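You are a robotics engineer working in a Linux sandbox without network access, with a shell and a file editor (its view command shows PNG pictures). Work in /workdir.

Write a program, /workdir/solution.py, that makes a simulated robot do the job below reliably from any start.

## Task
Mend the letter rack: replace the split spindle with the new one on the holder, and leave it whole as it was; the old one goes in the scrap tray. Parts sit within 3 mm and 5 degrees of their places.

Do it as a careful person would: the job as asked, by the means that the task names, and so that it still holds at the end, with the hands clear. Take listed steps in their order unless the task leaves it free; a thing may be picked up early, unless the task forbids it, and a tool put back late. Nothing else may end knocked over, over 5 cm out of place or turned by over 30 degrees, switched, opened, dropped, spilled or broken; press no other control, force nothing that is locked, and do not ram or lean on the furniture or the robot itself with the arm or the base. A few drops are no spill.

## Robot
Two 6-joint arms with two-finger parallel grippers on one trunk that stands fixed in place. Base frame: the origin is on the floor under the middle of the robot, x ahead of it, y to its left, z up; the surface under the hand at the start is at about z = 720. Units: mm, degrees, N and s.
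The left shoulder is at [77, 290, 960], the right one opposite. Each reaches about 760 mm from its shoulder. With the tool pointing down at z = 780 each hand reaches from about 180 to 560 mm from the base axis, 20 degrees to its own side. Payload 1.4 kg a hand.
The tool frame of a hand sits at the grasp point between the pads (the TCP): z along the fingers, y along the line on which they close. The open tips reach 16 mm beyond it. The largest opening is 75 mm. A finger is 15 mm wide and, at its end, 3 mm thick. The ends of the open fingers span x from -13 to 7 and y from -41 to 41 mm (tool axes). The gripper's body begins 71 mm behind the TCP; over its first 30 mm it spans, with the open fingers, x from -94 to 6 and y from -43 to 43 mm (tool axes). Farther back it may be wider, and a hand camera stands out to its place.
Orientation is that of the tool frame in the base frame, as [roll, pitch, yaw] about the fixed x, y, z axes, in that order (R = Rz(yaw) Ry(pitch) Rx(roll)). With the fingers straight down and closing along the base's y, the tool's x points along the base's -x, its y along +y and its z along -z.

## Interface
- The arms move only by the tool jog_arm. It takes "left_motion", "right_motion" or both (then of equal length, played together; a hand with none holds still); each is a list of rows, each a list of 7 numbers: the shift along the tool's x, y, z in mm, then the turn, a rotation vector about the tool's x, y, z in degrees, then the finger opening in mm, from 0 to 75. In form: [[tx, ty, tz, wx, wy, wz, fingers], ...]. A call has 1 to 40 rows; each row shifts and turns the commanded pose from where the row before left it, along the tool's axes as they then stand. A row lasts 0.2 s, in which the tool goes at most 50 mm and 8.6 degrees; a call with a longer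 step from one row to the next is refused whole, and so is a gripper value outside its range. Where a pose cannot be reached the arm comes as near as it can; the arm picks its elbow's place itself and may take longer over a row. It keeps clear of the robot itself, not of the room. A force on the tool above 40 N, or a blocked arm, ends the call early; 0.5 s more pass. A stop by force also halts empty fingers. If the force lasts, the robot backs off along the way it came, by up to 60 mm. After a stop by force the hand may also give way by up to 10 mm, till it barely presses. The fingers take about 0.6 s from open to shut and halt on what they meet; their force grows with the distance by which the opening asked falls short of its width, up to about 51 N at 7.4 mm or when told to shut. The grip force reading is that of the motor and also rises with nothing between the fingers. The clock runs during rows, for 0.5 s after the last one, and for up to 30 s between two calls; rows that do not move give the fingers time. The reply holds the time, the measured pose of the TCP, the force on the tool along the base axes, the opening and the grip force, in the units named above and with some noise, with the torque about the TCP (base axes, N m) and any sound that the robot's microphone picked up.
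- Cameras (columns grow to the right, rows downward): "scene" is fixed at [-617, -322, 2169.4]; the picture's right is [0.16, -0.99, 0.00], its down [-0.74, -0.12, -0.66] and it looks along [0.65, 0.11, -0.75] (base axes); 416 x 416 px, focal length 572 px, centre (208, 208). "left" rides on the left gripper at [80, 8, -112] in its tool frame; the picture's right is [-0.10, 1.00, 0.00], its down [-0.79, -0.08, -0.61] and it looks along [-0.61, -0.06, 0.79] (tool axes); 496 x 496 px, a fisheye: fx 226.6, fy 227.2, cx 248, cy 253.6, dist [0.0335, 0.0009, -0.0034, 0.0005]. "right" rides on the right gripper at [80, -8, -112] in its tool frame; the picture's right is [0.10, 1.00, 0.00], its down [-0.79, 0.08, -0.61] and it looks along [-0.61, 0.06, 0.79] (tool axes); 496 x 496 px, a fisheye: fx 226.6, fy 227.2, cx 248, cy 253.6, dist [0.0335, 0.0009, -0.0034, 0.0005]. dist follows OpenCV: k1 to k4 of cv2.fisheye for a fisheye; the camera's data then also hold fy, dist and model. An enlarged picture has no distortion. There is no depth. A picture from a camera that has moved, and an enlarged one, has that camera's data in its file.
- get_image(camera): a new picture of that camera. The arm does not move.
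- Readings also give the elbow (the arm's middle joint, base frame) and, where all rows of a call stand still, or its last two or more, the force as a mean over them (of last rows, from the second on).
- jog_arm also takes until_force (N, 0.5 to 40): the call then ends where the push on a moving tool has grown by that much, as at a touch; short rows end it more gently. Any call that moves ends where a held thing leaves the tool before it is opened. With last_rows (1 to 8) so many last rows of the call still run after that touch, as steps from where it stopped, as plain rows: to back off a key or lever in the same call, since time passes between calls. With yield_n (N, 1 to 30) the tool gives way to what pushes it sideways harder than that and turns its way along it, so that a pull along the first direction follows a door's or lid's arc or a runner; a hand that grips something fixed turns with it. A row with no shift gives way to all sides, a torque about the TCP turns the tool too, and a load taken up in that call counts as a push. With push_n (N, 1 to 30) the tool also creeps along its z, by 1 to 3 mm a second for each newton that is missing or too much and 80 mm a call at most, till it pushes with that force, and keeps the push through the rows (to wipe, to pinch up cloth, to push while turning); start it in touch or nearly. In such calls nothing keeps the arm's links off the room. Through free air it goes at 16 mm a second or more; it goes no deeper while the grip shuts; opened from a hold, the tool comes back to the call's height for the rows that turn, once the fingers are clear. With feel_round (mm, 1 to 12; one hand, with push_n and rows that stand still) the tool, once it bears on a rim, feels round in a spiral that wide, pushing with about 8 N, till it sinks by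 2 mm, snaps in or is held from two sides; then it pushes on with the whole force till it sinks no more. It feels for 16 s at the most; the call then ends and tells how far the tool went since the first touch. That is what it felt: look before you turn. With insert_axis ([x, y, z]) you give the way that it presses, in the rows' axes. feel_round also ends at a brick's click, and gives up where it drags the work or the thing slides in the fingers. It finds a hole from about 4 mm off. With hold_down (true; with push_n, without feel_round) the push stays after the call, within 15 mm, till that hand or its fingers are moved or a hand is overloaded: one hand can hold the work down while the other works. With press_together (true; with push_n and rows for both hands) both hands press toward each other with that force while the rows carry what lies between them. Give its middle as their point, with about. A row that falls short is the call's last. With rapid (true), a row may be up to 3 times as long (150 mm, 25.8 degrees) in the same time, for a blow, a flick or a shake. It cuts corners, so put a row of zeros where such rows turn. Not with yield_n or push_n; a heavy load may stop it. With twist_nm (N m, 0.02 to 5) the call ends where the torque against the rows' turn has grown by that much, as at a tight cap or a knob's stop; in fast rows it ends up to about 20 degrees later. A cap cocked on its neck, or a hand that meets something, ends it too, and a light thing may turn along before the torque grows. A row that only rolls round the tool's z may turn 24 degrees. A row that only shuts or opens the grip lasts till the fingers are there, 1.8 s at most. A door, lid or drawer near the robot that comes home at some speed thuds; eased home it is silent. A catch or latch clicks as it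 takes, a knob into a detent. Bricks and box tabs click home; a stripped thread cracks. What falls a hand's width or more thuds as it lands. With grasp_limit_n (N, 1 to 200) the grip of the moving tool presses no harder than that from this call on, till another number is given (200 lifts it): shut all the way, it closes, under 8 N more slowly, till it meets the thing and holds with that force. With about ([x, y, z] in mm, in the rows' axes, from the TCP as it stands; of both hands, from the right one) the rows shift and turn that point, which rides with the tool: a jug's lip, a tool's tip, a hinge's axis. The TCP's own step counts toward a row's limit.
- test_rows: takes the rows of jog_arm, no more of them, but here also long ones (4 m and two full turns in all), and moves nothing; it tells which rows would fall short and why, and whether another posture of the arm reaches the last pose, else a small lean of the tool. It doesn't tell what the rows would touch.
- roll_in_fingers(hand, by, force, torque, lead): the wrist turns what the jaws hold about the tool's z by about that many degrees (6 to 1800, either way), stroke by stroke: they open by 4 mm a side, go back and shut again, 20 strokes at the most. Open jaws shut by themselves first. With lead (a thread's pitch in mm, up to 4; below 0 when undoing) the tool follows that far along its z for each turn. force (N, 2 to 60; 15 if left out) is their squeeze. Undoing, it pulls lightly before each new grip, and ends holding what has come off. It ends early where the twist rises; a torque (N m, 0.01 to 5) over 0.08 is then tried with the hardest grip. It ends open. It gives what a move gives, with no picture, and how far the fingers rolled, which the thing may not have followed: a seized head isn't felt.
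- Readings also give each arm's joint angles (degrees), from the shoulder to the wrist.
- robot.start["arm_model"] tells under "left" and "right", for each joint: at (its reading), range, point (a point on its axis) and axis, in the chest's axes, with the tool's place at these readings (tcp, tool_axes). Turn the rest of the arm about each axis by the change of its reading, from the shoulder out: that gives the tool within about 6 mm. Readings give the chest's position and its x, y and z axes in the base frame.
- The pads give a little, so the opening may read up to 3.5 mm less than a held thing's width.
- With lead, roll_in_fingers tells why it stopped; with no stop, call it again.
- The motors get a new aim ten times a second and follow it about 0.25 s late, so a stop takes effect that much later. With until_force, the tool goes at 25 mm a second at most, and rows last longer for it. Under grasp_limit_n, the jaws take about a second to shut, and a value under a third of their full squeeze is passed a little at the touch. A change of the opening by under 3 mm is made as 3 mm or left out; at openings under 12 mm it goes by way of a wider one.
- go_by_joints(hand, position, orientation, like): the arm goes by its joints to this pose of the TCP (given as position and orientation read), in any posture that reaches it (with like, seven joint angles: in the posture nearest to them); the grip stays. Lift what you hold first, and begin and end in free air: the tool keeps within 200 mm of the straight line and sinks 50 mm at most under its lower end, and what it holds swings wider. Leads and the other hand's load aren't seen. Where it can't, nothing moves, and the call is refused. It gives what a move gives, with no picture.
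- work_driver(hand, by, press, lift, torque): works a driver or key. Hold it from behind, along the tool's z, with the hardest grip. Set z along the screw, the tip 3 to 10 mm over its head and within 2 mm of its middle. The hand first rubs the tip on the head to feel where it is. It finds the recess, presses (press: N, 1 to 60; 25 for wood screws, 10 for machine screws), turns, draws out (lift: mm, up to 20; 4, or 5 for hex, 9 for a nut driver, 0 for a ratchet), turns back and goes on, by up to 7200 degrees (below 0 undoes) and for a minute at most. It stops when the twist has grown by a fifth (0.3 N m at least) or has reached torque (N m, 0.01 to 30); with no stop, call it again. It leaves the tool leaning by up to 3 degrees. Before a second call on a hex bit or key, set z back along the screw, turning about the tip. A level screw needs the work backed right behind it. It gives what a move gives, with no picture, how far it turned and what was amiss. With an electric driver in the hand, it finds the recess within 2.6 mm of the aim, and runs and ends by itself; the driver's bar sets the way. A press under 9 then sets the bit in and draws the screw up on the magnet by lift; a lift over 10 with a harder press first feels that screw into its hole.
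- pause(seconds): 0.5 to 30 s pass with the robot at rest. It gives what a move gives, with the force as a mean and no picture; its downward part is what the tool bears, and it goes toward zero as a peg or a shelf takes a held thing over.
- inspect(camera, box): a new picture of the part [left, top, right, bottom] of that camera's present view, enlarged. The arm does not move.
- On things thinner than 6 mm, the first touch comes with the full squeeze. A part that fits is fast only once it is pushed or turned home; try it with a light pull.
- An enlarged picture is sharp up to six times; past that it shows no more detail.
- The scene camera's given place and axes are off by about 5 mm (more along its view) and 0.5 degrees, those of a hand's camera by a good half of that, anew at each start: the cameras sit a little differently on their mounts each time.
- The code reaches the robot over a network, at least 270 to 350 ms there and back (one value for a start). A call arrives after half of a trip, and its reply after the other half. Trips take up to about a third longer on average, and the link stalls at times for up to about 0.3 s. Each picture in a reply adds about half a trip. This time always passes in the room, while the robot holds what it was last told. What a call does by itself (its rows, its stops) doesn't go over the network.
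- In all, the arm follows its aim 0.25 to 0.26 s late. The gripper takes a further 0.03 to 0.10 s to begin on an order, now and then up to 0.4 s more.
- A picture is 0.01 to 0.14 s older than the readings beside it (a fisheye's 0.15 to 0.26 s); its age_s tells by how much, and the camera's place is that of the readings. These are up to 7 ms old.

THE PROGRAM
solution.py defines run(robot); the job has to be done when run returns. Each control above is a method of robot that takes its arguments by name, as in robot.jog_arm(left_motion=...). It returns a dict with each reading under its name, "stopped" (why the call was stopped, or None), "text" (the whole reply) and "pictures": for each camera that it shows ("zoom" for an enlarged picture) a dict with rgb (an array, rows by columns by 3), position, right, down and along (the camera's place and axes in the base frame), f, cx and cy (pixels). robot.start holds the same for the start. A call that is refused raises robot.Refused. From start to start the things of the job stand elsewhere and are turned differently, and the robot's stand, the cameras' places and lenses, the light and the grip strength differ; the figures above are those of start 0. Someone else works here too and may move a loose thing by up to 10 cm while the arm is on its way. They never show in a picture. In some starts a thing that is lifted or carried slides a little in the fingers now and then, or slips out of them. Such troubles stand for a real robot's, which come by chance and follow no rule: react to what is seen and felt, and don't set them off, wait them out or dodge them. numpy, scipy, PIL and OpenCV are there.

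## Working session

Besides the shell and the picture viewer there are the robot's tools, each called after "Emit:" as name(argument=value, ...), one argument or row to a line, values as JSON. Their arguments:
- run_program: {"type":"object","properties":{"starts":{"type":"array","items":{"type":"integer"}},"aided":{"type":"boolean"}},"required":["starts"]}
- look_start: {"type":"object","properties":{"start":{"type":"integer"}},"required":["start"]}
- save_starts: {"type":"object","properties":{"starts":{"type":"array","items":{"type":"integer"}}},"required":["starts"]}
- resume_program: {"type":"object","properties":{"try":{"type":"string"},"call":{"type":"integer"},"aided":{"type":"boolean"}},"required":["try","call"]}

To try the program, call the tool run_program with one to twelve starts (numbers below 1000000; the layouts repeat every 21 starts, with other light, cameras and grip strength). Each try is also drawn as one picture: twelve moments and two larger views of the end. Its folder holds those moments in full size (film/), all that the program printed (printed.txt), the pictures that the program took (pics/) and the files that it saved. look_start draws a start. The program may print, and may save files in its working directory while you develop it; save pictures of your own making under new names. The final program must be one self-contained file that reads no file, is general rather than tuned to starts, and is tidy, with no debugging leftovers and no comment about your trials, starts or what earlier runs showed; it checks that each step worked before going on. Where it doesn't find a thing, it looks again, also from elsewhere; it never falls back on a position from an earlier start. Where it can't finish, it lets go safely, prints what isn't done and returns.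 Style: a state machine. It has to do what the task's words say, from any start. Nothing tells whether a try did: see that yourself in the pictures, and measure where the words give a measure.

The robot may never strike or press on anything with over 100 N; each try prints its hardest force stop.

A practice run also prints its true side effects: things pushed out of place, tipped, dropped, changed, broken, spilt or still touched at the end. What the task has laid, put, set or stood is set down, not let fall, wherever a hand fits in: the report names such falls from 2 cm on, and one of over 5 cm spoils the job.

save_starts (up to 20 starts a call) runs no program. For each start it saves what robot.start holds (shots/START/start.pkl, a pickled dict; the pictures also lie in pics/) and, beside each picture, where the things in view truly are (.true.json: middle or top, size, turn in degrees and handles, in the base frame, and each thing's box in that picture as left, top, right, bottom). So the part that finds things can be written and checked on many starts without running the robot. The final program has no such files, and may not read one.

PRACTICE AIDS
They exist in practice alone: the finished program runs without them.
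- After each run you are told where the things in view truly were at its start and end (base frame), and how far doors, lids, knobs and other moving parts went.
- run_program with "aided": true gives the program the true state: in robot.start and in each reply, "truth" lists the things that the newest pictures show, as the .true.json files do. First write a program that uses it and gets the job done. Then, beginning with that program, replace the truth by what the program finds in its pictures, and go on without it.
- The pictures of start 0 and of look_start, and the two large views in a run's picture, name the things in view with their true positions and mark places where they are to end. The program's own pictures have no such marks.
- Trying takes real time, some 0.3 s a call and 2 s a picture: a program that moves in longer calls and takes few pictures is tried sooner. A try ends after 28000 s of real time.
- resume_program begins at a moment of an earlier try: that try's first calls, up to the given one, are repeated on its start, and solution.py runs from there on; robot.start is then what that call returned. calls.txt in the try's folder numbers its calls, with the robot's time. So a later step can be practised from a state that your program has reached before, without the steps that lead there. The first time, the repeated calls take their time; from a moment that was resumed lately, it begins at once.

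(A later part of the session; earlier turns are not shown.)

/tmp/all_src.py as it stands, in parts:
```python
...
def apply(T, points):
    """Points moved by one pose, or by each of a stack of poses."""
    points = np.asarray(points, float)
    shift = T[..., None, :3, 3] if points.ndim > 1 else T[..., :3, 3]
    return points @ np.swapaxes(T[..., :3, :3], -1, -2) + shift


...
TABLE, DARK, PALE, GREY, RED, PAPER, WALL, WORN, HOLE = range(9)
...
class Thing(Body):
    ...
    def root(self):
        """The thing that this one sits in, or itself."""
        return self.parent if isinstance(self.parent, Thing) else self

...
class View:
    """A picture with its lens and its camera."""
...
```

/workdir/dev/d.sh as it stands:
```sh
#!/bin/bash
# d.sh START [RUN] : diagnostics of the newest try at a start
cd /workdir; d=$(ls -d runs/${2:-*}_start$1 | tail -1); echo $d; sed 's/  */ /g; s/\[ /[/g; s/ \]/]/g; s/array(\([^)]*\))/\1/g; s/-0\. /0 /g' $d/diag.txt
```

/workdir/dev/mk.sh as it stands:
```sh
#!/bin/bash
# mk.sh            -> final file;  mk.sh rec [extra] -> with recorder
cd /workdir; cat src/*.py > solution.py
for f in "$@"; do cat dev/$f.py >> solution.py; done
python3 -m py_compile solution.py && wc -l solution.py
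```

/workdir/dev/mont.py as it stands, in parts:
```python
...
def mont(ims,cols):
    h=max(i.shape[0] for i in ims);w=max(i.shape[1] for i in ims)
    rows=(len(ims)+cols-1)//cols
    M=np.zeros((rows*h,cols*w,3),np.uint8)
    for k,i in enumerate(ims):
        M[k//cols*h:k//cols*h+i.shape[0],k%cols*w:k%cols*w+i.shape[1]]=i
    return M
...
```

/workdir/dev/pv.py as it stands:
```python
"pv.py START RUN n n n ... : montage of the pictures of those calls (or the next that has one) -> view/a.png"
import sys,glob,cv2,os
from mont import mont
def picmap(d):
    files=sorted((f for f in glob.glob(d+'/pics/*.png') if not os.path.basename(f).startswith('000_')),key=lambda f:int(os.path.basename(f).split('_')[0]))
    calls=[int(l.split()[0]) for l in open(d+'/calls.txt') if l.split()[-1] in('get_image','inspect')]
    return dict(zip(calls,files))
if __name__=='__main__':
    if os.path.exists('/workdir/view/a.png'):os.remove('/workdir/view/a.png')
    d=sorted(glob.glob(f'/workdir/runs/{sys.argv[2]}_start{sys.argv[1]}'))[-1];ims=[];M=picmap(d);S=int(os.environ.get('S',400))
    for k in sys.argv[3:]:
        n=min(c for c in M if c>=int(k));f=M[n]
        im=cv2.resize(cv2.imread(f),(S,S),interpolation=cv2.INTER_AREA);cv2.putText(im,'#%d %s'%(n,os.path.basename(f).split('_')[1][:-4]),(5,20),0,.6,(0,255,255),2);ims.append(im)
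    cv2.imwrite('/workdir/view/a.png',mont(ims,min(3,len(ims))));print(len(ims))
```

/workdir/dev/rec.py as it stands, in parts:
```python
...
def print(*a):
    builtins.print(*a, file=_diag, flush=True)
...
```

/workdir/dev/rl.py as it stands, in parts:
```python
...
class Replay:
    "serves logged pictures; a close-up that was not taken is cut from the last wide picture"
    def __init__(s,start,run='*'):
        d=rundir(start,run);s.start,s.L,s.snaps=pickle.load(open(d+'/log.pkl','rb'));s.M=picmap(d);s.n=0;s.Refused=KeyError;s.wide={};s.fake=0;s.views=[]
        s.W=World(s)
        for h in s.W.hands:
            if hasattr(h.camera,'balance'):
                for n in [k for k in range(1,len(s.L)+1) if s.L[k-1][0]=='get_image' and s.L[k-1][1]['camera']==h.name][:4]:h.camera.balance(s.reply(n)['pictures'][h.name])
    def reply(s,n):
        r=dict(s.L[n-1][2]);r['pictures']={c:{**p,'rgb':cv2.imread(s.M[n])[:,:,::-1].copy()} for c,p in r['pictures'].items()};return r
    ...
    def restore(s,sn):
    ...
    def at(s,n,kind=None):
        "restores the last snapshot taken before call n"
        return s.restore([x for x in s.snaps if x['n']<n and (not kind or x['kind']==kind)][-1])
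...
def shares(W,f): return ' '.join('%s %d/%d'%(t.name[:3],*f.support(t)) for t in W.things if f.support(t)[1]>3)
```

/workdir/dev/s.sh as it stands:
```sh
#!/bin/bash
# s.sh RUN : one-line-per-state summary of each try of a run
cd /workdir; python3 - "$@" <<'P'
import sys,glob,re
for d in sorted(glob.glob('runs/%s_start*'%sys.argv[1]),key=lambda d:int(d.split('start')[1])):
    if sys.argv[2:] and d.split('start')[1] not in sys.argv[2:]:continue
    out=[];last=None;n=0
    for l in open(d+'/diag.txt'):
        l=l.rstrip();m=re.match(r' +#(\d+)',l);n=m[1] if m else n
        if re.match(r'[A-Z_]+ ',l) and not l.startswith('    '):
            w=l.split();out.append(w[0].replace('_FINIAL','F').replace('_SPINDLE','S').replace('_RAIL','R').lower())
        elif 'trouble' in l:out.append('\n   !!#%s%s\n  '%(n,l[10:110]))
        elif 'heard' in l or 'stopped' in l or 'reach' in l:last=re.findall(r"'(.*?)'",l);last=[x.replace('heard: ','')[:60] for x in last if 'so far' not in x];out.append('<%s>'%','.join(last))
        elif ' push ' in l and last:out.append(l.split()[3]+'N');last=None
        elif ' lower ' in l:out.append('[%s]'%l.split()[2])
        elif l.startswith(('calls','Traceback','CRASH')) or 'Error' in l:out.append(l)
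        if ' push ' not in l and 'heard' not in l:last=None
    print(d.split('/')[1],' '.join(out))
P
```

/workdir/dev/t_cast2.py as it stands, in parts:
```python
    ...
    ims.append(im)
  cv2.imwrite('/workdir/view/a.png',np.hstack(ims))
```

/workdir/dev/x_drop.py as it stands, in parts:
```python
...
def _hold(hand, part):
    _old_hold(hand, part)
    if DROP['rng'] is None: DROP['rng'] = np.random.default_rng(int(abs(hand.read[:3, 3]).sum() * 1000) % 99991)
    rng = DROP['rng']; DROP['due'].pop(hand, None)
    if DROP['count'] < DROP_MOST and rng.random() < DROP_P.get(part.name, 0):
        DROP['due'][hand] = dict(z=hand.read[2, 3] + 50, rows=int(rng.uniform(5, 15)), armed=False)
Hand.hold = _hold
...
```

```bash
cd /workdir; sed -i "s/^DROP_P = .*/DROP_P = {'finial': 0.35, 'rail': 0.12, 'split spindle': 0.12, 'new spindle': 0.2}/; s/rng.uniform(5, 15)/rng.uniform(3, 22)/; s/hand.read\[2, 3\] + 50/hand.read[2, 3] + 30/" dev/x_drop.py; bash dev/mk.sh rec x_drop
```

```text
2311 solution.py
```

Emit:
run_program(
  starts=[70,71,72,73,74,75,76,77,78,79,80,81],
  aided=true,
)

```text
start 70: the program ran to its end; ended at 933 s after 551 calls; force stops 0; side effects: none; picture: runs/029_start70/film.png
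truly, at the start (base frame, mm): letter rack middle [526.0, 20.0, 772.0], turned -91.0 degrees; spindle middle [499.0, 57.0, 768.0], turned -91.0 degrees; spindle middle [534.0, -156.0, 772.0], turned -81.0 degrees; spindle middle [498.0, -17.0, 768.0], turned -91.0 degrees; top rail middle [498.0, 20.0, 804.0], turned -91.0 degrees; ball finial middle [499.0, 94.0, 823.0], turned -91.0 degrees; ball finial middle [497.0, -54.0, 823.0], turned -91.0 degrees; split spindle middle [498.0, 20.0, 768.0], turned -91.0 degrees; tray top [520.0, 320.0, 724.0], turned -90.0 degrees; holder middle [534.0, -156.0, 731.0], turned -81.0 degrees; scrap tray middle [520.0, 320.0, 731.0], turned -90.0 degrees
truly, at the end (base frame, mm): letter rack middle [526.0, 19.0, 772.0], turned -90.0 degrees; spindle middle [498.0, 56.0, 768.0], turned -90.0 degrees; spindle middle [497.0, 19.0, 768.0], turned -30.0 degrees; spindle middle [498.0, -18.0, 768.0], turned -90.0 degrees; top rail middle [498.0, 19.0, 804.0], turned -91.0 degrees; ball finial middle [498.0, 93.0, 823.0], turned 91.0 degrees; ball finial middle [497.0, -55.0, 823.0], turned 68.0 degrees; split spindle middle [518.0, 343.0, 731.0], turned 175.0 degrees; tray top [521.0, 320.0, 724.0], turned -90.0 degrees; scrap tray middle [521.0, 320.0, 731.0], turned -90.0 degrees; holder middle [533.0, -156.0, 731.0], turned -81.0 degrees

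start 71: the program ran to its end; ended at 838 s after 519 calls; force stops 0; side effects: none; picture: runs/029_start71/film.png
truly, at the start (base frame, mm): letter rack middle [408.0, 6.0, 772.0], turned -119.0 degrees; spindle middle [401.0, 52.0, 768.0], turned -119.0 degrees; spindle middle [573.0, -139.0, 772.0], turned -61.0 degrees; spindle middle [365.0, -13.0, 768.0], turned -119.0 degrees; top rail middle [383.0, 19.0, 804.0], turned -119.0 degrees; ball finial middle [419.0, 84.0, 823.0], turned -119.0 degrees; ball finial middle [347.0, -45.0, 823.0], turned -119.0 degrees; split spindle middle [383.0, 19.0, 768.0], turned -119.0 degrees; tray top [318.0, 205.0, 724.0], turned -45.0 degrees; scrap tray middle [318.0, 205.0, 731.0], turned -45.0 degrees; holder middle [573.0, -139.0, 731.0], turned -61.0 degrees; letter rack leaflet middle [658.0, 304.0, 853.0], turned -48.0 degrees
truly, at the end (base frame, mm): letter rack middle [406.0, 7.0, 772.0], turned -119.0 degrees; spindle middle [399.0, 53.0, 768.0], turned -119.0 degrees; spindle middle [382.0, 21.0, 768.0], turned -119.0 degrees; spindle middle [363.0, -12.0, 768.0], turned -119.0 degrees; top rail middle [381.0, 21.0, 804.0], turned 61.0 degrees; ball finial middle [417.0, 85.0, 823.0], turned -119.0 degrees; ball finial middle [345.0, -44.0, 823.0], turned 133.0 degrees; split spindle middle [330.0, 184.0, 731.0], turned 11.0 degrees; tray top [319.0, 202.0, 724.0], turned -45.0 degrees; scrap tray middle [319.0, 202.0, 731.0], turned -45.0 degrees; letter rack leaflet middle [658.0, 304.0, 853.0], turned -48.0 degrees

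start 72: the program ran to its end; ended at 1028 s after 608 calls; force stops 0; side effects: none; picture: runs/029_start72/film.png
truly, at the start (base frame, mm): letter rack middle [432.0, 0.0, 772.0], turned -67.0 degrees; spindle middle [391.0, 23.0, 768.0], turned -67.0 degrees; spindle middle [627.0, -73.0, 772.0], turned -43.0 degrees; spindle middle [420.0, -45.0, 768.0], turned -67.0 degrees; top rail middle [406.0, -11.0, 804.0], turned -67.0 degrees; ball finial middle [377.0, 57.0, 823.0], turned -67.0 degrees; ball finial middle [435.0, -79.0, 823.0], turned -67.0 degrees; split spindle middle [406.0, -11.0, 768.0], turned -67.0 degrees; tray top [344.0, 218.0, 724.0], turned -134.0 degrees; scrap tray middle [344.0, 218.0, 731.0], turned -134.0 degrees; holder middle [627.0, -73.0, 731.0], turned -43.0 degrees; letter rack leaflet middle [685.0, 239.0, 853.0], turned -29.0 degrees
truly, at the end (base frame, mm): letter rack middle [430.0, 0.0, 772.0], turned -67.0 degrees; spindle middle [390.0, 24.0, 768.0], turned -67.0 degrees; spindle middle [405.0, -10.0, 768.0], turned -53.0 degrees; spindle middle [419.0, -45.0, 768.0], turned -67.0 degrees; top rail middle [404.0, -10.0, 804.0], turned 113.0 degrees; ball finial middle [376.0, 57.0, 823.0], turned -66.0 degrees; ball finial middle [433.0, -79.0, 823.0], turned -67.0 degrees; split spindle middle [366.0, 229.0, 731.0], turned 141.0 degrees; tray top [347.0, 221.0, 724.0], turned -134.0 degrees; scrap tray middle [347.0, 221.0, 731.0], turned -134.0 degrees

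start 73: the program ran to its end; ended at 863 s after 520 calls; force stops 0; side effects: none; picture: runs/029_start73/film.png
truly, at the start (base frame, mm): letter rack middle [445.0, 12.0, 772.0], turned -83.0 degrees; spindle middle [413.0, 46.0, 768.0], turned -83.0 degrees; spindle middle [596.0, -67.0, 772.0], turned -69.0 degrees; spindle middle [422.0, -28.0, 768.0], turned -83.0 degrees; top rail middle [417.0, 9.0, 804.0], turned -83.0 degrees; ball finial middle [408.0, 82.0, 823.0], turned -83.0 degrees; ball finial middle [427.0, -65.0, 823.0], turned -83.0 degrees; split spindle middle [417.0, 9.0, 768.0], turned -83.0 degrees; tray top [334.0, 221.0, 724.0], turned 9.0 degrees; scrap tray middle [334.0, 221.0, 731.0], turned 9.0 degrees; letter rack leaflet middle [665.0, 224.0, 853.0], turned -52.0 degrees; holder middle [596.0, -67.0, 731.0], turned -69.0 degrees
truly, at the end (base frame, mm): letter rack middle [444.0, 13.0, 772.0], turned -83.0 degrees; spindle middle [412.0, 46.0, 768.0], turned -83.0 degrees; spindle middle [416.0, 9.0, 768.0], turned -97.0 degrees; spindle middle [421.0, -28.0, 768.0], turned -83.0 degrees; top rail middle [416.0, 9.0, 804.0], turned -83.0 degrees; ball finial middle [407.0, 82.0, 823.0], turned -83.0 degrees; ball finial middle [426.0, -64.0, 823.0], turned -69.0 degrees; split spindle middle [356.0, 231.0, 731.0], turned 124.0 degrees; tray top [336.0, 222.0, 724.0], turned 9.0 degrees; scrap tray middle [336.0, 222.0, 731.0], turned 9.0 degrees

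start 74: the program ran to its end; ended at 1357 s after 811 calls; force stops 0; side effects: lr finial2 on the floor; picture: runs/029_start74/film.png
truly, at the start (base frame, mm): letter rack middle [466.0, -115.0, 772.0], turned -15.0 degrees; spindle middle [423.0, -132.0, 768.0], turned -15.0 degrees; spindle middle [626.0, 83.0, 772.0], turned -22.0 degrees; spindle middle [494.0, -151.0, 768.0], turned -15.0 degrees; top rail middle [459.0, -142.0, 804.0], turned -15.0 degrees; ball finial middle [387.0, -122.0, 823.0], turned -15.0 degrees; ball finial middle [530.0, -161.0, 823.0], turned -15.0 degrees; split spindle middle [459.0, -142.0, 768.0], turned -15.0 degrees; tray top [477.0, 163.0, 724.0], turned -2.0 degrees; scrap tray middle [477.0, 163.0, 731.0], turned -2.0 degrees
truly, at the end (base frame, mm): letter rack middle [465.0, -115.0, 772.0], turned -15.0 degrees; spindle middle [422.0, -132.0, 768.0], turned -15.0 degrees; spindle middle [458.0, -142.0, 768.0], turned -15.0 degrees; spindle middle [494.0, -151.0, 768.0], turned -15.0 degrees; top rail middle [458.0, -141.0, 804.0], turned -15.0 degrees; ball finial middle [387.0, -123.0, 823.0], turned -16.0 degrees; ball finial middle [322.0, -477.0, 13.0], turned -16.0 degrees; split spindle middle [500.0, 172.0, 731.0], turned -39.0 degrees; tray top [479.0, 164.0, 724.0], turned -2.0 degrees; scrap tray middle [479.0, 164.0, 731.0], turned -2.0 degrees; letter rack leaflet middle [631.0, 331.0, 853.0], turned -43.0 degrees

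start 75: the program ran to its end; ended at 943 s after 571 calls; force stops 0; side effects: none; picture: runs/029_start75/film.png
truly, at the start (base frame, mm): letter rack middle [387.0, 1.0, 772.0], turned -116.0 degrees; spindle middle [378.0, 46.0, 768.0], turned -116.0 degrees; spindle middle [573.0, -110.0, 772.0], turned -62.0 degrees; spindle middle [345.0, -20.0, 768.0], turned -116.0 degrees; top rail middle [362.0, 13.0, 804.0], turned -116.0 degrees; ball finial middle [394.0, 80.0, 823.0], turned -116.0 degrees; ball finial middle [329.0, -54.0, 823.0], turned -116.0 degrees; split spindle middle [362.0, 13.0, 768.0], turned -116.0 degrees; tray top [312.0, 196.0, 724.0], turned 69.0 degrees; scrap tray middle [312.0, 196.0, 731.0], turned 69.0 degrees; letter rack leaflet middle [569.0, 350.0, 853.0], turned -61.0 degrees; holder middle [573.0, -110.0, 731.0], turned -62.0 degrees
truly, at the end (base frame, mm): letter rack middle [385.0, 0.0, 772.0], turned -115.0 degrees; spindle middle [376.0, 45.0, 768.0], turned -115.0 degrees; spindle middle [360.0, 12.0, 768.0], turned -100.0 degrees; spindle middle [344.0, -22.0, 768.0], turned -115.0 degrees; top rail middle [360.0, 12.0, 804.0], turned -115.0 degrees; ball finial middle [392.0, 79.0, 823.0], turned -101.0 degrees; ball finial middle [328.0, -55.0, 823.0], turned -161.0 degrees; split spindle middle [315.0, 220.0, 731.0], turned -141.0 degrees; tray top [311.0, 198.0, 724.0], turned 69.0 degrees; scrap tray middle [311.0, 198.0, 731.0], turned 69.0 degrees; letter rack leaflet middle [569.0, 350.0, 853.0], turned -61.0 degrees

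start 76: the program ran to its end; ended at 611 s after 256 calls; force stops 0; side effects: lr finial1 on the floor; picture: runs/029_start76/film.png
truly, at the start (base frame, mm): letter rack middle [455.0, 9.0, 772.0], turned -85.0 degrees; spindle middle [424.0, 43.0, 768.0], turned -85.0 degrees; spindle middle [622.0, -148.0, 772.0], turned -22.0 degrees; spindle middle [430.0, -30.0, 768.0], turned -85.0 degrees; top rail middle [427.0, 6.0, 804.0], turned -85.0 degrees; ball finial middle [421.0, 80.0, 823.0], turned -85.0 degrees; ball finial middle [434.0, -67.0, 823.0], turned -85.0 degrees; split spindle middle [427.0, 6.0, 768.0], turned -85.0 degrees; tray top [318.0, 205.0, 724.0], turned -45.0 degrees; scrap tray middle [318.0, 205.0, 731.0], turned -45.0 degrees; letter rack leaflet middle [581.0, 289.0, 853.0], turned -29.0 degrees; holder middle [622.0, -148.0, 731.0], turned -22.0 degrees
truly, at the end (base frame, mm): letter rack middle [455.0, 9.0, 772.0], turned -85.0 degrees; spindle middle [424.0, 43.0, 768.0], turned -85.0 degrees; spindle middle [622.0, -148.0, 772.0], turned -22.0 degrees; spindle middle [430.0, -31.0, 768.0], turned -85.0 degrees; top rail middle [427.0, 6.0, 804.0], turned -85.0 degrees; ball finial middle [381.0, -245.0, 11.0], turned 29.0 degrees; ball finial middle [434.0, -68.0, 823.0], turned -85.0 degrees; split spindle middle [427.0, 6.0, 768.0], turned -85.0 degrees; tray top [318.0, 205.0, 724.0], turned -45.0 degrees; scrap tray middle [318.0, 205.0, 731.0], turned -45.0 degrees; letter rack leaflet middle [581.0, 289.0, 853.0], turned -29.0 degrees

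start 77: the program ran to its end; ended at 993 s after 595 calls; force stops 0; side effects: none; picture: runs/029_start77/film.png
truly, at the start (base frame, mm): letter rack middle [502.0, -52.0, 772.0], turned -73.0 degrees; spindle middle [464.0, -25.0, 768.0], turned -73.0 degrees; spindle middle [503.0, -251.0, 772.0], turned -147.0 degrees; spindle middle [486.0, -95.0, 768.0], turned -73.0 degrees; top rail middle [475.0, -60.0, 804.0], turned -73.0 degrees; ball finial middle [453.0, 11.0, 823.0], turned -73.0 degrees; ball finial middle [497.0, -131.0, 823.0], turned -73.0 degrees; split spindle middle [475.0, -60.0, 768.0], turned -73.0 degrees; tray top [687.0, 151.0, 724.0], turned -34.0 degrees; holder middle [503.0, -251.0, 731.0], turned -147.0 degrees; letter rack leaflet middle [784.0, -228.0, 853.0], turned -132.0 degrees
truly, at the end (base frame, mm): letter rack middle [501.0, -50.0, 772.0], turned -73.0 degrees; spindle middle [464.0, -23.0, 768.0], turned -73.0 degrees; spindle middle [475.0, -58.0, 768.0], turned 2.0 degrees; spindle middle [485.0, -94.0, 768.0], turned -73.0 degrees; top rail middle [474.0, -58.0, 804.0], turned 107.0 degrees; ball finial middle [453.0, 12.0, 823.0], turned 62.0 degrees; ball finial middle [496.0, -129.0, 823.0], turned -53.0 degrees; split spindle middle [704.0, 152.0, 731.0], turned -32.0 degrees; tray top [688.0, 152.0, 724.0], turned -34.0 degrees; holder middle [501.0, -252.0, 731.0], turned -147.0 degrees

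start 78: the program ran to its end; ended at 868 s after 600 calls; force stops 0; side effects: none; picture: runs/029_start78/film.png
truly, at the start (base frame, mm): letter rack middle [473.0, -68.0, 772.0], turned 149.0 degrees; spindle middle [519.0, -64.0, 768.0], turned 149.0 degrees; spindle middle [451.0, -281.0, 772.0], turned -113.0 degrees; spindle middle [456.0, -25.0, 768.0], turned 149.0 degrees; top rail middle [488.0, -44.0, 804.0], turned 149.0 degrees; ball finial middle [551.0, -83.0, 823.0], turned 149.0 degrees; ball finial middle [425.0, -6.0, 823.0], turned 149.0 degrees; split spindle middle [488.0, -44.0, 768.0], turned 149.0 degrees; tray top [629.0, 106.0, 724.0], turned -135.0 degrees; holder middle [451.0, -281.0, 731.0], turned -113.0 degrees; letter rack leaflet middle [708.0, -282.0, 853.0], turned -137.0 degrees
truly, at the end (base frame, mm): letter rack middle [473.0, -69.0, 772.0], turned 149.0 degrees; spindle middle [519.0, -64.0, 768.0], turned 149.0 degrees; spindle middle [487.0, -45.0, 768.0], turned -106.0 degrees; spindle middle [455.0, -26.0, 768.0], turned 147.0 degrees; top rail middle [487.0, -45.0, 804.0], turned 149.0 degrees; ball finial middle [550.0, -83.0, 823.0], turned -156.0 degrees; ball finial middle [423.0, -7.0, 823.0], turned -120.0 degrees; split spindle middle [626.0, 111.0, 731.0], turned -50.0 degrees; tray top [631.0, 108.0, 724.0], turned -135.0 degrees; holder middle [451.0, -281.0, 731.0], turned -113.0 degrees

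start 79: the program ran to its end; ended at 942 s after 596 calls; force stops 0; side effects: none; picture: runs/029_start79/film.png
truly, at the start (base frame, mm): letter rack middle [489.0, -120.0, 772.0], turned -89.0 degrees; spindle middle [461.0, -83.0, 768.0], turned -89.0 degrees; spindle middle [622.0, -127.0, 772.0], turned -130.0 degrees; spindle middle [462.0, -157.0, 768.0], turned -89.0 degrees; top rail middle [461.0, -120.0, 804.0], turned -89.0 degrees; ball finial middle [460.0, -46.0, 823.0], turned -89.0 degrees; ball finial middle [462.0, -194.0, 823.0], turned -89.0 degrees; tray top [558.0, 193.0, 724.0], turned -158.0 degrees; scrap tray middle [558.0, 193.0, 731.0], turned -158.0 degrees; holder middle [622.0, -127.0, 731.0], turned -130.0 degrees
truly, at the end (base frame, mm): letter rack middle [489.0, -119.0, 772.0], turned -90.0 degrees; spindle middle [461.0, -82.0, 768.0], turned -89.0 degrees; spindle middle [462.0, -119.0, 768.0], turned -165.0 degrees; spindle middle [461.0, -156.0, 768.0], turned -90.0 degrees; top rail middle [461.0, -120.0, 804.0], turned -90.0 degrees; ball finial middle [461.0, -45.0, 823.0], turned -75.0 degrees; ball finial middle [462.0, -193.0, 823.0], turned -89.0 degrees; split spindle middle [538.0, 190.0, 731.0], turned 21.0 degrees; tray top [558.0, 194.0, 724.0], turned -158.0 degrees; scrap tray middle [558.0, 194.0, 731.0], turned -158.0 degrees

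start 80: the program ran to its end; ended at 847 s after 533 calls; force stops 0; side effects: none; picture: runs/029_start80/film.png
truly, at the start (base frame, mm): letter rack middle [530.0, 128.0, 772.0], turned -121.0 degrees; spindle middle [525.0, 174.0, 768.0], turned -121.0 degrees; spindle middle [520.0, -218.0, 772.0], turned -169.0 degrees; spindle middle [487.0, 110.0, 768.0], turned -121.0 degrees; top rail middle [506.0, 142.0, 804.0], turned -121.0 degrees; ball finial middle [544.0, 205.0, 823.0], turned -121.0 degrees; ball finial middle [468.0, 78.0, 823.0], turned -121.0 degrees; split spindle middle [506.0, 142.0, 768.0], turned -121.0 degrees; tray top [624.0, -56.0, 724.0], turned 66.0 degrees; holder middle [520.0, -218.0, 731.0], turned -169.0 degrees; scrap tray middle [624.0, -56.0, 731.0], turned 66.0 degrees
truly, at the end (base frame, mm): letter rack middle [529.0, 126.0, 772.0], turned -121.0 degrees; spindle middle [525.0, 172.0, 768.0], turned -121.0 degrees; spindle middle [505.0, 141.0, 768.0], turned -87.0 degrees; spindle middle [486.0, 109.0, 768.0], turned -120.0 degrees; top rail middle [505.0, 141.0, 804.0], turned -122.0 degrees; ball finial middle [544.0, 204.0, 823.0], turned -91.0 degrees; ball finial middle [467.0, 78.0, 823.0], turned 119.0 degrees; split spindle middle [622.0, -80.0, 731.0], turned -134.0 degrees; tray top [625.0, -57.0, 724.0], turned 66.0 degrees; holder middle [519.0, -218.0, 731.0], turned -169.0 degrees

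start 81: the program ran to its end; ended at 972 s after 572 calls; force stops 0; side effects: none; picture: runs/029_start81/film.png
truly, at the start (base frame, mm): letter rack middle [506.0, 173.0, 772.0], turned -98.0 degrees; spindle middle [484.0, 213.0, 768.0], turned -98.0 degrees; spindle middle [649.0, -179.0, 772.0], turned -115.0 degrees; spindle middle [473.0, 140.0, 768.0], turned -98.0 degrees; top rail middle [479.0, 176.0, 804.0], turned -98.0 degrees; ball finial middle [489.0, 250.0, 823.0], turned -98.0 degrees; ball finial middle [468.0, 103.0, 823.0], turned -98.0 degrees; split spindle middle [478.0, 176.0, 768.0], turned -98.0 degrees; tray top [694.0, -27.0, 724.0], turned 51.0 degrees; holder middle [649.0, -179.0, 731.0], turned -115.0 degrees
truly, at the end (base frame, mm): letter rack middle [509.0, 172.0, 772.0], turned -100.0 degrees; spindle middle [488.0, 213.0, 768.0], turned -100.0 degrees; spindle middle [482.0, 177.0, 768.0], turned -25.0 degrees; spindle middle [475.0, 140.0, 768.0], turned -103.0 degrees; top rail middle [481.0, 177.0, 804.0], turned -100.0 degrees; ball finial middle [494.0, 250.0, 823.0], turned -63.0 degrees; ball finial middle [469.0, 104.0, 823.0], turned -85.0 degrees; split spindle middle [678.0, -45.0, 731.0], turned 88.0 degrees; tray top [694.0, -27.0, 724.0], turned 51.0 degrees
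```

```bash
cd /workdir; bash dev/s.sh 029 | cut -c1-260; python3 dev/judge.py 029
```

```text
029_start70 pullf [0.9] <pop> 15N park [-0.3] pullf [4.3] <pop> 17N park [-1.1] liftr park [0.0] scrap [7.1] fits [-0.6] fitr [-0.4] fitf [1.3] <snap> 22N fitf 
   !!#460 (injected drop of the finial at [398. -68. 852.], in rack [  86. -106.  132.])
   <thud> 
   !!#462 the finial slipped out
   seek fitf [7.5] [1.1] <snap> 22N calls 551 cpu 122 clock 932.6
029_start71 pullf [0.7] <pop> 9N park [-0.5] pullf [-1.9] <pop> 9N park <stopped in row 1 (right hand): the held thing left the tool;> 
   !!#144 the finial slipped out
   seek liftr park [1.6] scrap [-2.4] fits [-0.6] fitr 
   !!#330 the rail has moved
   fitr [-0.8] fitf [0.7] <snap> 14N fitf [8.0] [7.1] [0.8] <snap> 12N calls 519 cpu 99 clock 837.8
029_start72 pullf [-0.7] <pop> 13N park [0.2] pullf [-0.6] <pop> 11N park [-0.7] liftr park 
   !!#184 (injected drop of the rail at [402.  -5. 841.], in rack [ -9.  -4. 121.])
   
   !!#184 the rail slipped out
   seek liftr park [1.4] scrap [-2.5] fits [-0.6] fitr 
   !!#378 (injected drop of the rail at [ 498. -244.  856.], in rack [247.  -4. 136.])
   <thud> 
   !!#380 the rail slipped out
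   seek fitr [1.0] fitf [8.9] [8.7] [1.5] <snap> 20N fitf [0.9] <snap> 17N calls 608 cpu 172 clock 1028.2
029_start73 pullf [0.3] <pop> 11N park [-0.3] pullf [-0.1] 
   !!#112 (injected drop of the finial at [436. -52. 837.], in rack [ 67.  -1. 117.])
   
   !!#112 give rows for one hand, or as many for the one as for the other
   pullf [-2.1] <pop> 13N park [-0.2] liftr park [0.8] scrap [-4.1] fits [0.2] fitr [-0.4] fitf [1.9] <snap> 17N fitf [1.3] <snap> 17N calls 519 cpu 105 clock 862.5
029_start74 pullf [-1.3] <pop> 15N park [0.0] pullf [-0.1] 
   !!#118 (injected drop of the finial at [ 548. -159.  839.], in rack [ 92.  -1. 119.])
   
   !!#118 give rows for one hand, or as many for the one as for the other
   pullf [-0.2] 
   !!#156 (injected drop of the finial at [ 543. -158.  832.], in rack [ 86.  -3. 112.])
   
   !!#156 the finial slipped out
   seek pullf [0.0] <pop> 11N park [-8.0] <thud, thud> 
   !!#238 the finial is not to be seen where it was
   seek 
   !!#323 the finial is not to be found
   seek liftr park [-0.9] scrap [-1.6] fits [-1.0] fitr [0.2] fitf [0.2] <snap> 20N fitf 
   !!#654 the finial is not to be seen where it was
   seek 
   !!#725 the finial is not to be found
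   seek 
   !!#807 the finial is not to be found
   calls 810 cpu 200 clock 1356.5
029_start75 pullf [-0.1] <s body; short by 11.0 mm and 2.0 degrees)", > 
   !!#56 a pose is out of reach
   park [0.8] pullf [0.6] <pop> 15N park [-0.7] liftr <stopped in row 1 (left hand): the held thing left the tool; > 
   !!#188 the rail slipped out
   seek liftr park [-5.5] scrap [-1.6] 
   !!#311 the split spindle is not to be seen in the tray
   seek fits [8.9] [-0.3] fitr [0.1] fitf [-0.1] <snap> 20N fitf 
   !!#496 (injected drop of the finial at [ 456. -200.  853.], in rack [150. 180. 133.])
   <thud> 
   !!#498 the finial slipped out
   seek fitf [1.3] <snap> 20N calls 571 cpu 122 clock 942.6
029_start76 pullf [1.0] 
   !!#47 (injected drop of the finial at [433.  54. 854.], in rack [-45.  10. 134.])
   
   !!#47 the finial slipped out
   seek pullf [-0.2] 
   !!#92 (injected drop of the finial at [434.  55. 852.], in rack [-47.  10. 132.])
   
   !!#92 give rows for one hand, or as many for the one as for the other
   pullf [0.1] <pop> 17N park <thud,stopped in row 8 (left hand): the held thing left the tool; > 
   !!#142 the finial slipped out
   seek 
   !!#200 the finial is not to be found
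   seek 
   !!#252 the finial is not to be found
   calls 255 cpu 94 clock 611.1
029_start77 pullf [-1.0] <pop> 15N park [0.1] pullf [0.7] <pop> 7N park 
   !!#133 (injected drop of the finial at [ 405. -147.  812.], in rack [ 66. -88.  92.])
   <thud> 
   !!#134 the finial slipped out
   seek liftr park [-1.0] scrap [-0.2] 
   !!#259 the split spindle is not to be seen in the tray
   seek fits [-0.8] fitr 
   !!#340 the rail has moved
   fitr 
   !!#364 (injected drop of the rail at [ 281. -122.  859.], in rack [  12. -198.  139.])
   <thud> 
   !!#366 the rail slipped out
   seek fitr [0.1] fitf [8.6] [8.0] [0.9] <snap> 22N fitf 
   !!#543 a pose is out of reach
   fitf 
   !!#548 the finial or its place has moved
   fitf [-0.3] <snap> 12N calls 595 cpu 133 clock 992.4
029_start78 pullf [-0.1] <pop> 9N park [0.1] pullf [-0.0] <pop> 7N park [-0.7] liftr 
   !!#175 (injected drop of the rail at [488. -61. 843.], in rack [-13.  16. 123.])
   
   !!#175 the rail slipped out
   seek liftr park [2.5] scrap [-3.2] fits [0.8] fitr [20.6] [19.8] [17.9] [-1.2] fitf 
   !!#466 (injected drop of the finial at [ 378. -152.  816.], in rack [ 37. 150.  96.])
   
   !!#466 the finial slipped out
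   seek fitf [6.9] [1.0] <snap> 7N fitf [0.7] <snap> 12N calls 600 cpu 116 clock 868.0
029_start79 pullf [-0.5] 
   !!#50 (injected drop of the finial at [466. -78. 863.], in rack [-38.  17. 143.])
   
   !!#50 the finial slipped out
   seek pullf [-3.0] <pop> 13N park [-2.1] pullf [-1.7] <pop> 7N park [-1.7] liftr park [-0.7] scrap 
   !!#287 (injected drop of the split spindle at [527. -30. 864.], in rack [-83.  80. 144.])
   <thud> 
   !!#289 the split spindle slipped out
   seek scrap [-4.5] fits [-0.6] fitr [-1.3] fitf [1.1] <snap> 22N fitf [0.6] <snap> 12N calls 596 cpu 114 clock 942.3
029_start80 pullf [-1.3] <pop> 11N park [-0.2] pullf [-1.1] <pop> 9N park [-2.2] liftr park [3.3] scrap [-2.0] 
   !!#276 the split spindle is not to be seen in the tray
   seek fits [-1.7] fitr [0.6] fitf [0.3] <snap> 14N fitf 
   !!#458 (injected drop of the finial at [467.  81. 853.], in rack [ 72.  -2. 133.])
   
   !!#458 the finial slipped out
   seek fitf [0.3] <snap> 10N calls 533 cpu 95 clock 846.8
029_start81 pullf [-0.5] 
   !!#52 (injected drop of the finial at [497. 235. 845.], in rack [-67.  14. 125.])
   
   !!#52 the finial slipped out
   seek pullf [-1.1] <pop> 15N park <stopped in row 7 (left hand): the held thing left the tool; > 
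   !!#110 the finial slipped out
   seek pullf [-0.8] <pop> 7N park [-2.4] liftr park [-1.3] scrap [0.2] fits [10.8] [0.6] fitr [-0.5] fitf 
   !!#430 the finial is not to be seen where it was
   seek fitf 
   !!#449 the finial has moved
   fitf [0.8] <snap> 24N fitf [1.1] <snap> 10N calls 572 cpu 118 clock 971.4
029_start70 worst 0.8 tilt 0 rail tilt 0 yaw -1.0 split [-3. 23.  0.] OK
029_start71 worst 0.8 tilt 0 rail tilt 0 yaw -180.0 split [ 11. -18.   0.] OK
029_start72 worst 1.4 tilt 0 rail tilt 180 yaw -180.0 split [19.  8.  0.] OK
029_start73 worst 1.0 tilt 0 rail tilt 0 yaw 0.0 split [20.  9.  0.] OK
029_start74 worst 147.3 tilt 0 rail tilt 0 yaw 0.0 split [21.  8.  0.] FAILED
029_start75 worst 1.3 tilt 0 rail tilt 0 yaw 0.0 split [ 4. 22.  0.] OK
029_start76 worst 148.9 tilt 0 rail tilt 0 yaw 0.0 split [ 109. -199.   37.] FAILED
029_start77 worst 1.0 tilt 0 rail tilt 0 yaw -180.0 split [16.  0.  0.] OK
029_start78 worst 1.2 tilt 0 rail tilt 0 yaw 0.0 split [-5.  3.  0.] OK
029_start79 worst 1.2 tilt 0 rail tilt 0 yaw 0.0 split [-20.  -4.   0.] OK
029_start80 worst 1.2 tilt 0 rail tilt 0 yaw -1.0 split [ -3. -23.   0.] OK
029_start81 worst 0.8 tilt 0 rail tilt 0 yaw 0.0 split [-16. -18.   0.] OK
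```

```bash
cd /workdir; bash dev/d.sh 74 029 | cut -c1-330 | awk '/^ #(19[5-9]|2[0-3][0-9]) /' | grep -v push; echo; bash dev/d.sh 68 028 | cut -c1-330 | awk '/^ #([5-9][0-9]) /' | grep -v push | head -14; echo; bash dev/d.sh 76 029 | cut -c1-250 | awk '/^ #(12[0-9]|13[0-9]|14[0-3]) /' | grep -v push
```

```text
 #197 settle 8 [0.9 1.1 22.7] [-0.1 -0.1 0.2]
 #200 settle 2 [-0.5 0 0.4] [0 0 -0.]
 #205 ['heard: pop']
 #206 lift None gap 19.2 
 #210 look rz d[-0.6 -0.6 -0.6] e[0 0 -0.3 -0.2 -1.5 2.] rac0.9 hol0.7 new0.7 rai0.9 fin0.9 held 130/148 grip [-0.4 0. -0.3] [0.2 -0.2 -0.]
 #214 travel r t12 az-29 q6 -3 room43 [321. -473. 878.] off [-0.1 -0.6 0.9]
 #215 look r d[-0.2 0. -0.1] e[0 0 -0.2 -0.2 -1.5 2.] rac0.3 fin0.7 spi0.4 held 28/38 grip [-0.3 0 -0.2] [0.2 0. -0.]
 #218 look rz d[-0.2 0.4 -0.2] e[0. 0. -0.2 -0.1 -1.5 2.] fin0.8 held 130/149 grip [-0.5 0 -0.1] [0.4 -0.3 -0.1]
 #219 settle 1 [-0.2 -0.5 23.8] [-0.4 -0.2 0.]
 #232 lower -8.0 gap 19.2 22:0.3/0.4/0 19:1.0/0.4/1 17:0.9/0.3/0 14:0.9/0.4/1 12:0.6/0.4/1 9:0.6/0.4/0 6:1.3/0.2/-0 3:1.1/0.3/-0 1:1.4/0.2/-0 -2:0.8/0.2/-1 -4:1.0/0.3/-0 -6:1.4/0.3/1 -8:1.1/0.4/1
 #234 ['heard: thud, thud']
 #238 locate r finial None
 #238 look rz d[0.3 0.2 0.2] e[0.1 0 -0.2 -0.1 -1.5 2.] fin0.1

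 #55 ['heard: pop']
 #56 lift None gap 19.3 
 #60 look rz d[-0.6 -0.4 0.6] e[0. 0.1 0.3 0.8 0.2 0.4] rac0.5 hol0.6 tra0.0 new0.1 rai0.5 fin0.8 fin0.5 held 63/80 grip [-2.4 -0.5 -1.] [-0.1 1. -0.]
 #62 travel r t23 az105 q6 78 room32 [400. -174. 876.] off [-0.8 2.4 -1.3]
 #63 look r d[0.3 1.8 1.3] e[0.4 0 0. 1. 0.4 0.6] rac0.8 tra0.5 rai0.9 fin0.6 fin0.7 spl0.0 spi0.0 spi0.0 held 18/28 grip [-2.7 -0.4 -0.8] [-0.1 0.9 -0.]
 #66 look rz d[0.5 -0.9 0.7] e[0.2 -0.1 0 1.2 0.4 0.7] rac0.8 rai0.9 fin0.8 spl0.7 spi0.9 held 74/92 grip [-7.4 -0.4 5.6] [-0.3 4.5 -0.]
 #71 settle 5 [0 0.5 15.9] [0.3 0.1 0.3]
 #84 lower -7.5 gap 19.3 15:0.8/0.4/1 15:3.2/0.7/3 12:1.3/0.5/3 9:0.8/0.2/2 6:1.2/0.3/2 3:0.6/0.3/1 1:0.4/0.3/2 -1:0.5/0.4/1 -4:0.6/0.4/1 -6:0.2/0.4/2 -7:0.5/0.4/3 -7:0.7/0.4/5 -0:0.7/0.1/8
 #90 look rz d[0.2 0.4 -0.5] e[0.3 0 -0.1 1. 0.5 0.7] rac0.8 rai0.8 fin0.9 spl0.8 spi0.8
 #92 travel l t30 az0 q6 -5 room22 [300. 320. 1060.] off [1.9 -1.7 0.2]
 #94 travel r t46 az90 q6 -10 room33 [414. -15. 869.] off [0.6 -1.8 1.3]
 #96 look r d[-2.2 -1.6 -1.5] e[0.2 0 0.3 1.3 0.2 0.5] rac0.6 tra0.9 rai0.9 fin0.5 spl0.8 spi0.8 spi0.8
 #99 look rz d[-0.3 0.4 -0.9] e[0.3 0.1 0.3 1.3 0.3 0.4] rac0.5 tra0.9 rai0.9 fin0.7 spi0.8

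 #121 look lz d[-0.1 0.5 -1.1] e[0.5 0.3 -1. 0.9 3.3 0.9] rac0.9 tra0.9 rai0.9 fin0.9
 #122 settle 1 [0.6 0.1 20.1] [0.1 0.2 -0.5]
 #124 settle 1 [0 -0.5 -0.2] [0 0. 0.]
 #132 ['heard: pop']
 #133 lift None gap 19.4 
 #137 look lz d[-1.2 -0.6 0.4] e[0.6 0.2 -0.9 1.1 3.3 0.8] rac0.9 tra0.9 rai0.7 fin0.3 held 6/15 grip [-0.2 0.1 -0.1] [0. 0. 0.]
 #140 travel l t24 az-105 q6 103 room15 [275. 75. 877.] off [2.6 -1.3 -0.8]
 #141 look l d[1.1 3.2 -0.4] e[0.1 0. -0.8 1.3 3.6 0.8] rac0.8 hol0.3 tra0.8 rai0.4 fin0.8 fin0.1 spl0.6 spi0.6 spi0.7 held 23/26 grip [0.2 0.3 0.2] [0. -0.1 -0.]
 #142 ['heard: thud', 'stopped in row 8 (left hand): the held thing left the tool; the commanded pose is now the measured one']
```

```bash
cd /workdir/dev; cat > t_74.py <<'E'
from rl import *
R=Replay(74,'029');W=R.W;ims=[]
for n in (20,212,216):
    R.at(n,'look');im=np.uint8(255*W.table.bare[::-1,::-1]);im=cv2.cvtColor(cv2.resize(im,None,fx=4,fy=4,interpolation=0),8)
    cv2.circle(im,(int((650+473)/10*4),int((1000-321)/10*4)),4,(0,0,255),-1);ims.append(cv2.resize(im,(500,340)));ims[-1]=np.vstack([ims[-1],np.zeros((160,500,3),np.uint8)])
for n in (5,210,215):
    k=min(k for k in range(n,n+9) if R.L[k-1][0]=='get_image' and R.L[k-1][1]['camera']=='right') if n!=210 else 209
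    h=W.hands[1];v=View(R.reply(k)['pictures']['right'],h.camera);print(k,h.camera.gains)
    im=np.uint8(v.rgb.clip(0,255))[:,:,::-1].copy();c,_=cv2.findContours(np.uint8(v.shares[...,TABLE]>.7),cv2.RETR_LIST,cv2.CHAIN_APPROX_NONE);cv2.drawContours(im,c,-1,(255,0,255),1);ims.append(cv2.resize(im,(500,500)))
cv2.imwrite('/workdir/view/a.png',mont(ims,3))
E
python3 t_74.py
```

```text
6 [1.   1.   1.02]
209 [1.   1.   1.02]
215 [1.   1.   1.02]
```

View /workdir/view/a.png

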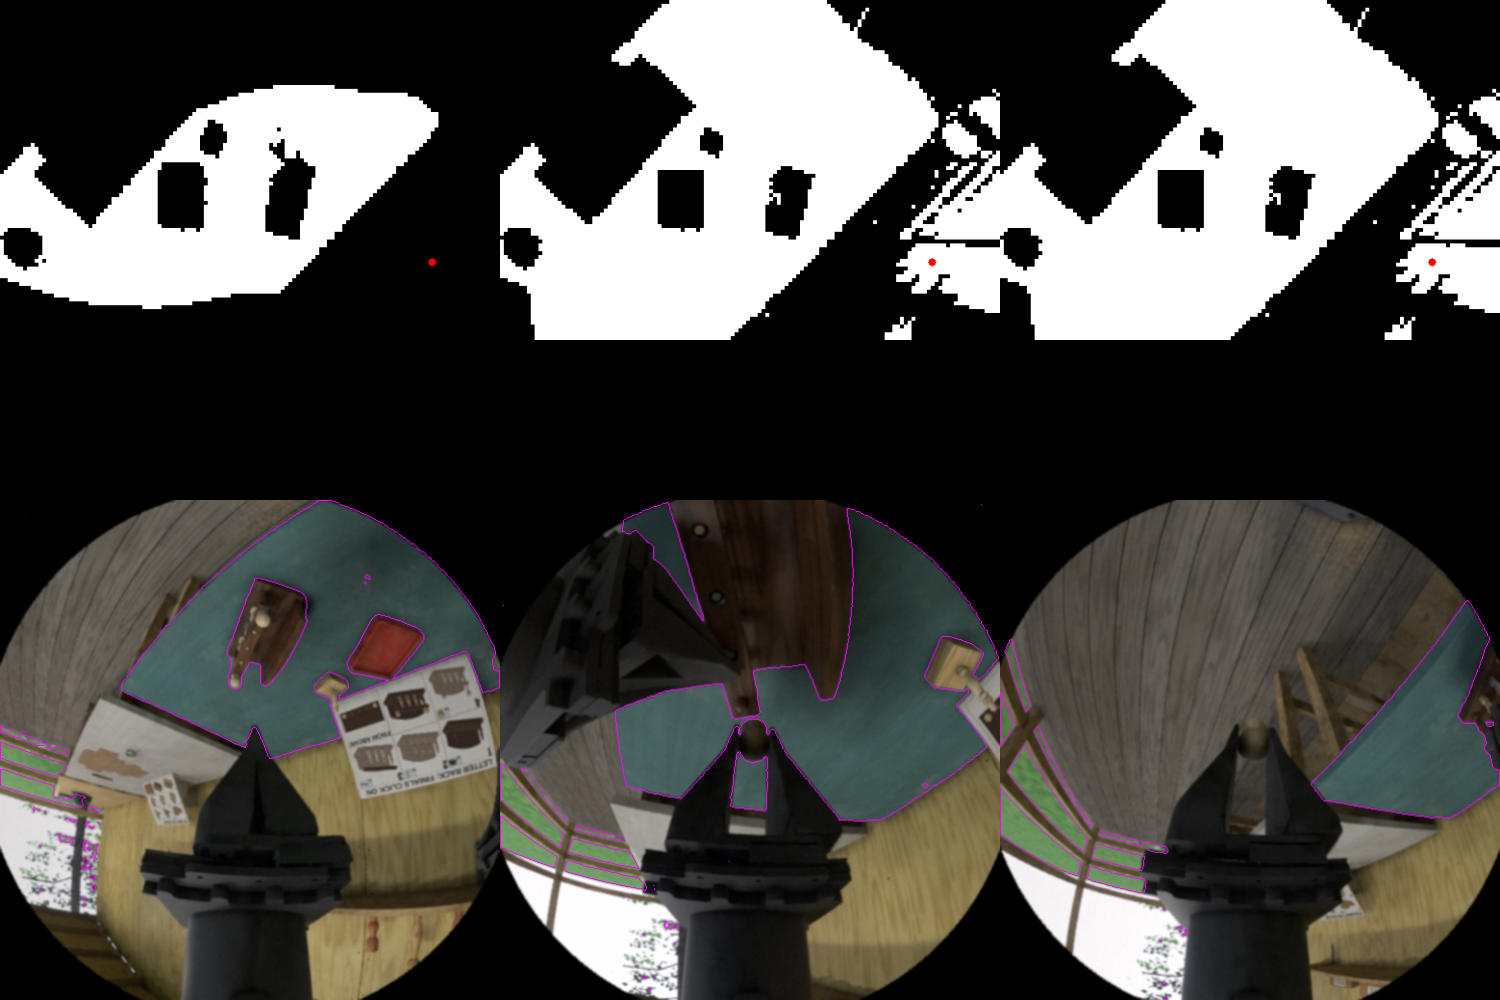

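```bash
cd /workdir/dev; cat > t_maps.py <<'E'
"t_maps.py RUN starts: table maps with the places where parts were parked"
from rl import *
ims=[]
for st in map(int,sys.argv[2:]):
    R=Replay(st,sys.argv[1]);W=R.W;sn=[x for x in R.snaps if x['kind'] in('SCRAP','SEEK')][0]
    sn=([x for x in R.snaps if x['kind']=='SCRAP']+[sn])[0];R.restore(sn)
    im=cv2.cvtColor(cv2.resize(np.uint8(60+150*W.table.bare[::-1,::-1]),None,fx=3,fy=3,interpolation=0),8)
    px=lambda p:np.int32(np.stack([650-p[...,1],1000-p[...,0]],-1)*.3)
    for t in W.things:
        if t.root.known:cv2.polylines(im,[cv2.convexHull(px(apply(t.world,t.cloud)))],True,(0,0,255) if isinstance(t,Part) and not t.parent else (255,0,0),2 if t.name=='finial' else 1)
    cv2.putText(im,str(st),(5,20),0,.6,(0,255,255),2);ims.append(im)
cv2.imwrite('/workdir/view/a.png',np.vstack([np.hstack(ims[k:k+4]) for k in range(0,len(ims),4)]))
E
python3 t_maps.py 029 70 71 72 73 74 75 76 77 78 79 80 81
```

```text
(no output)
```

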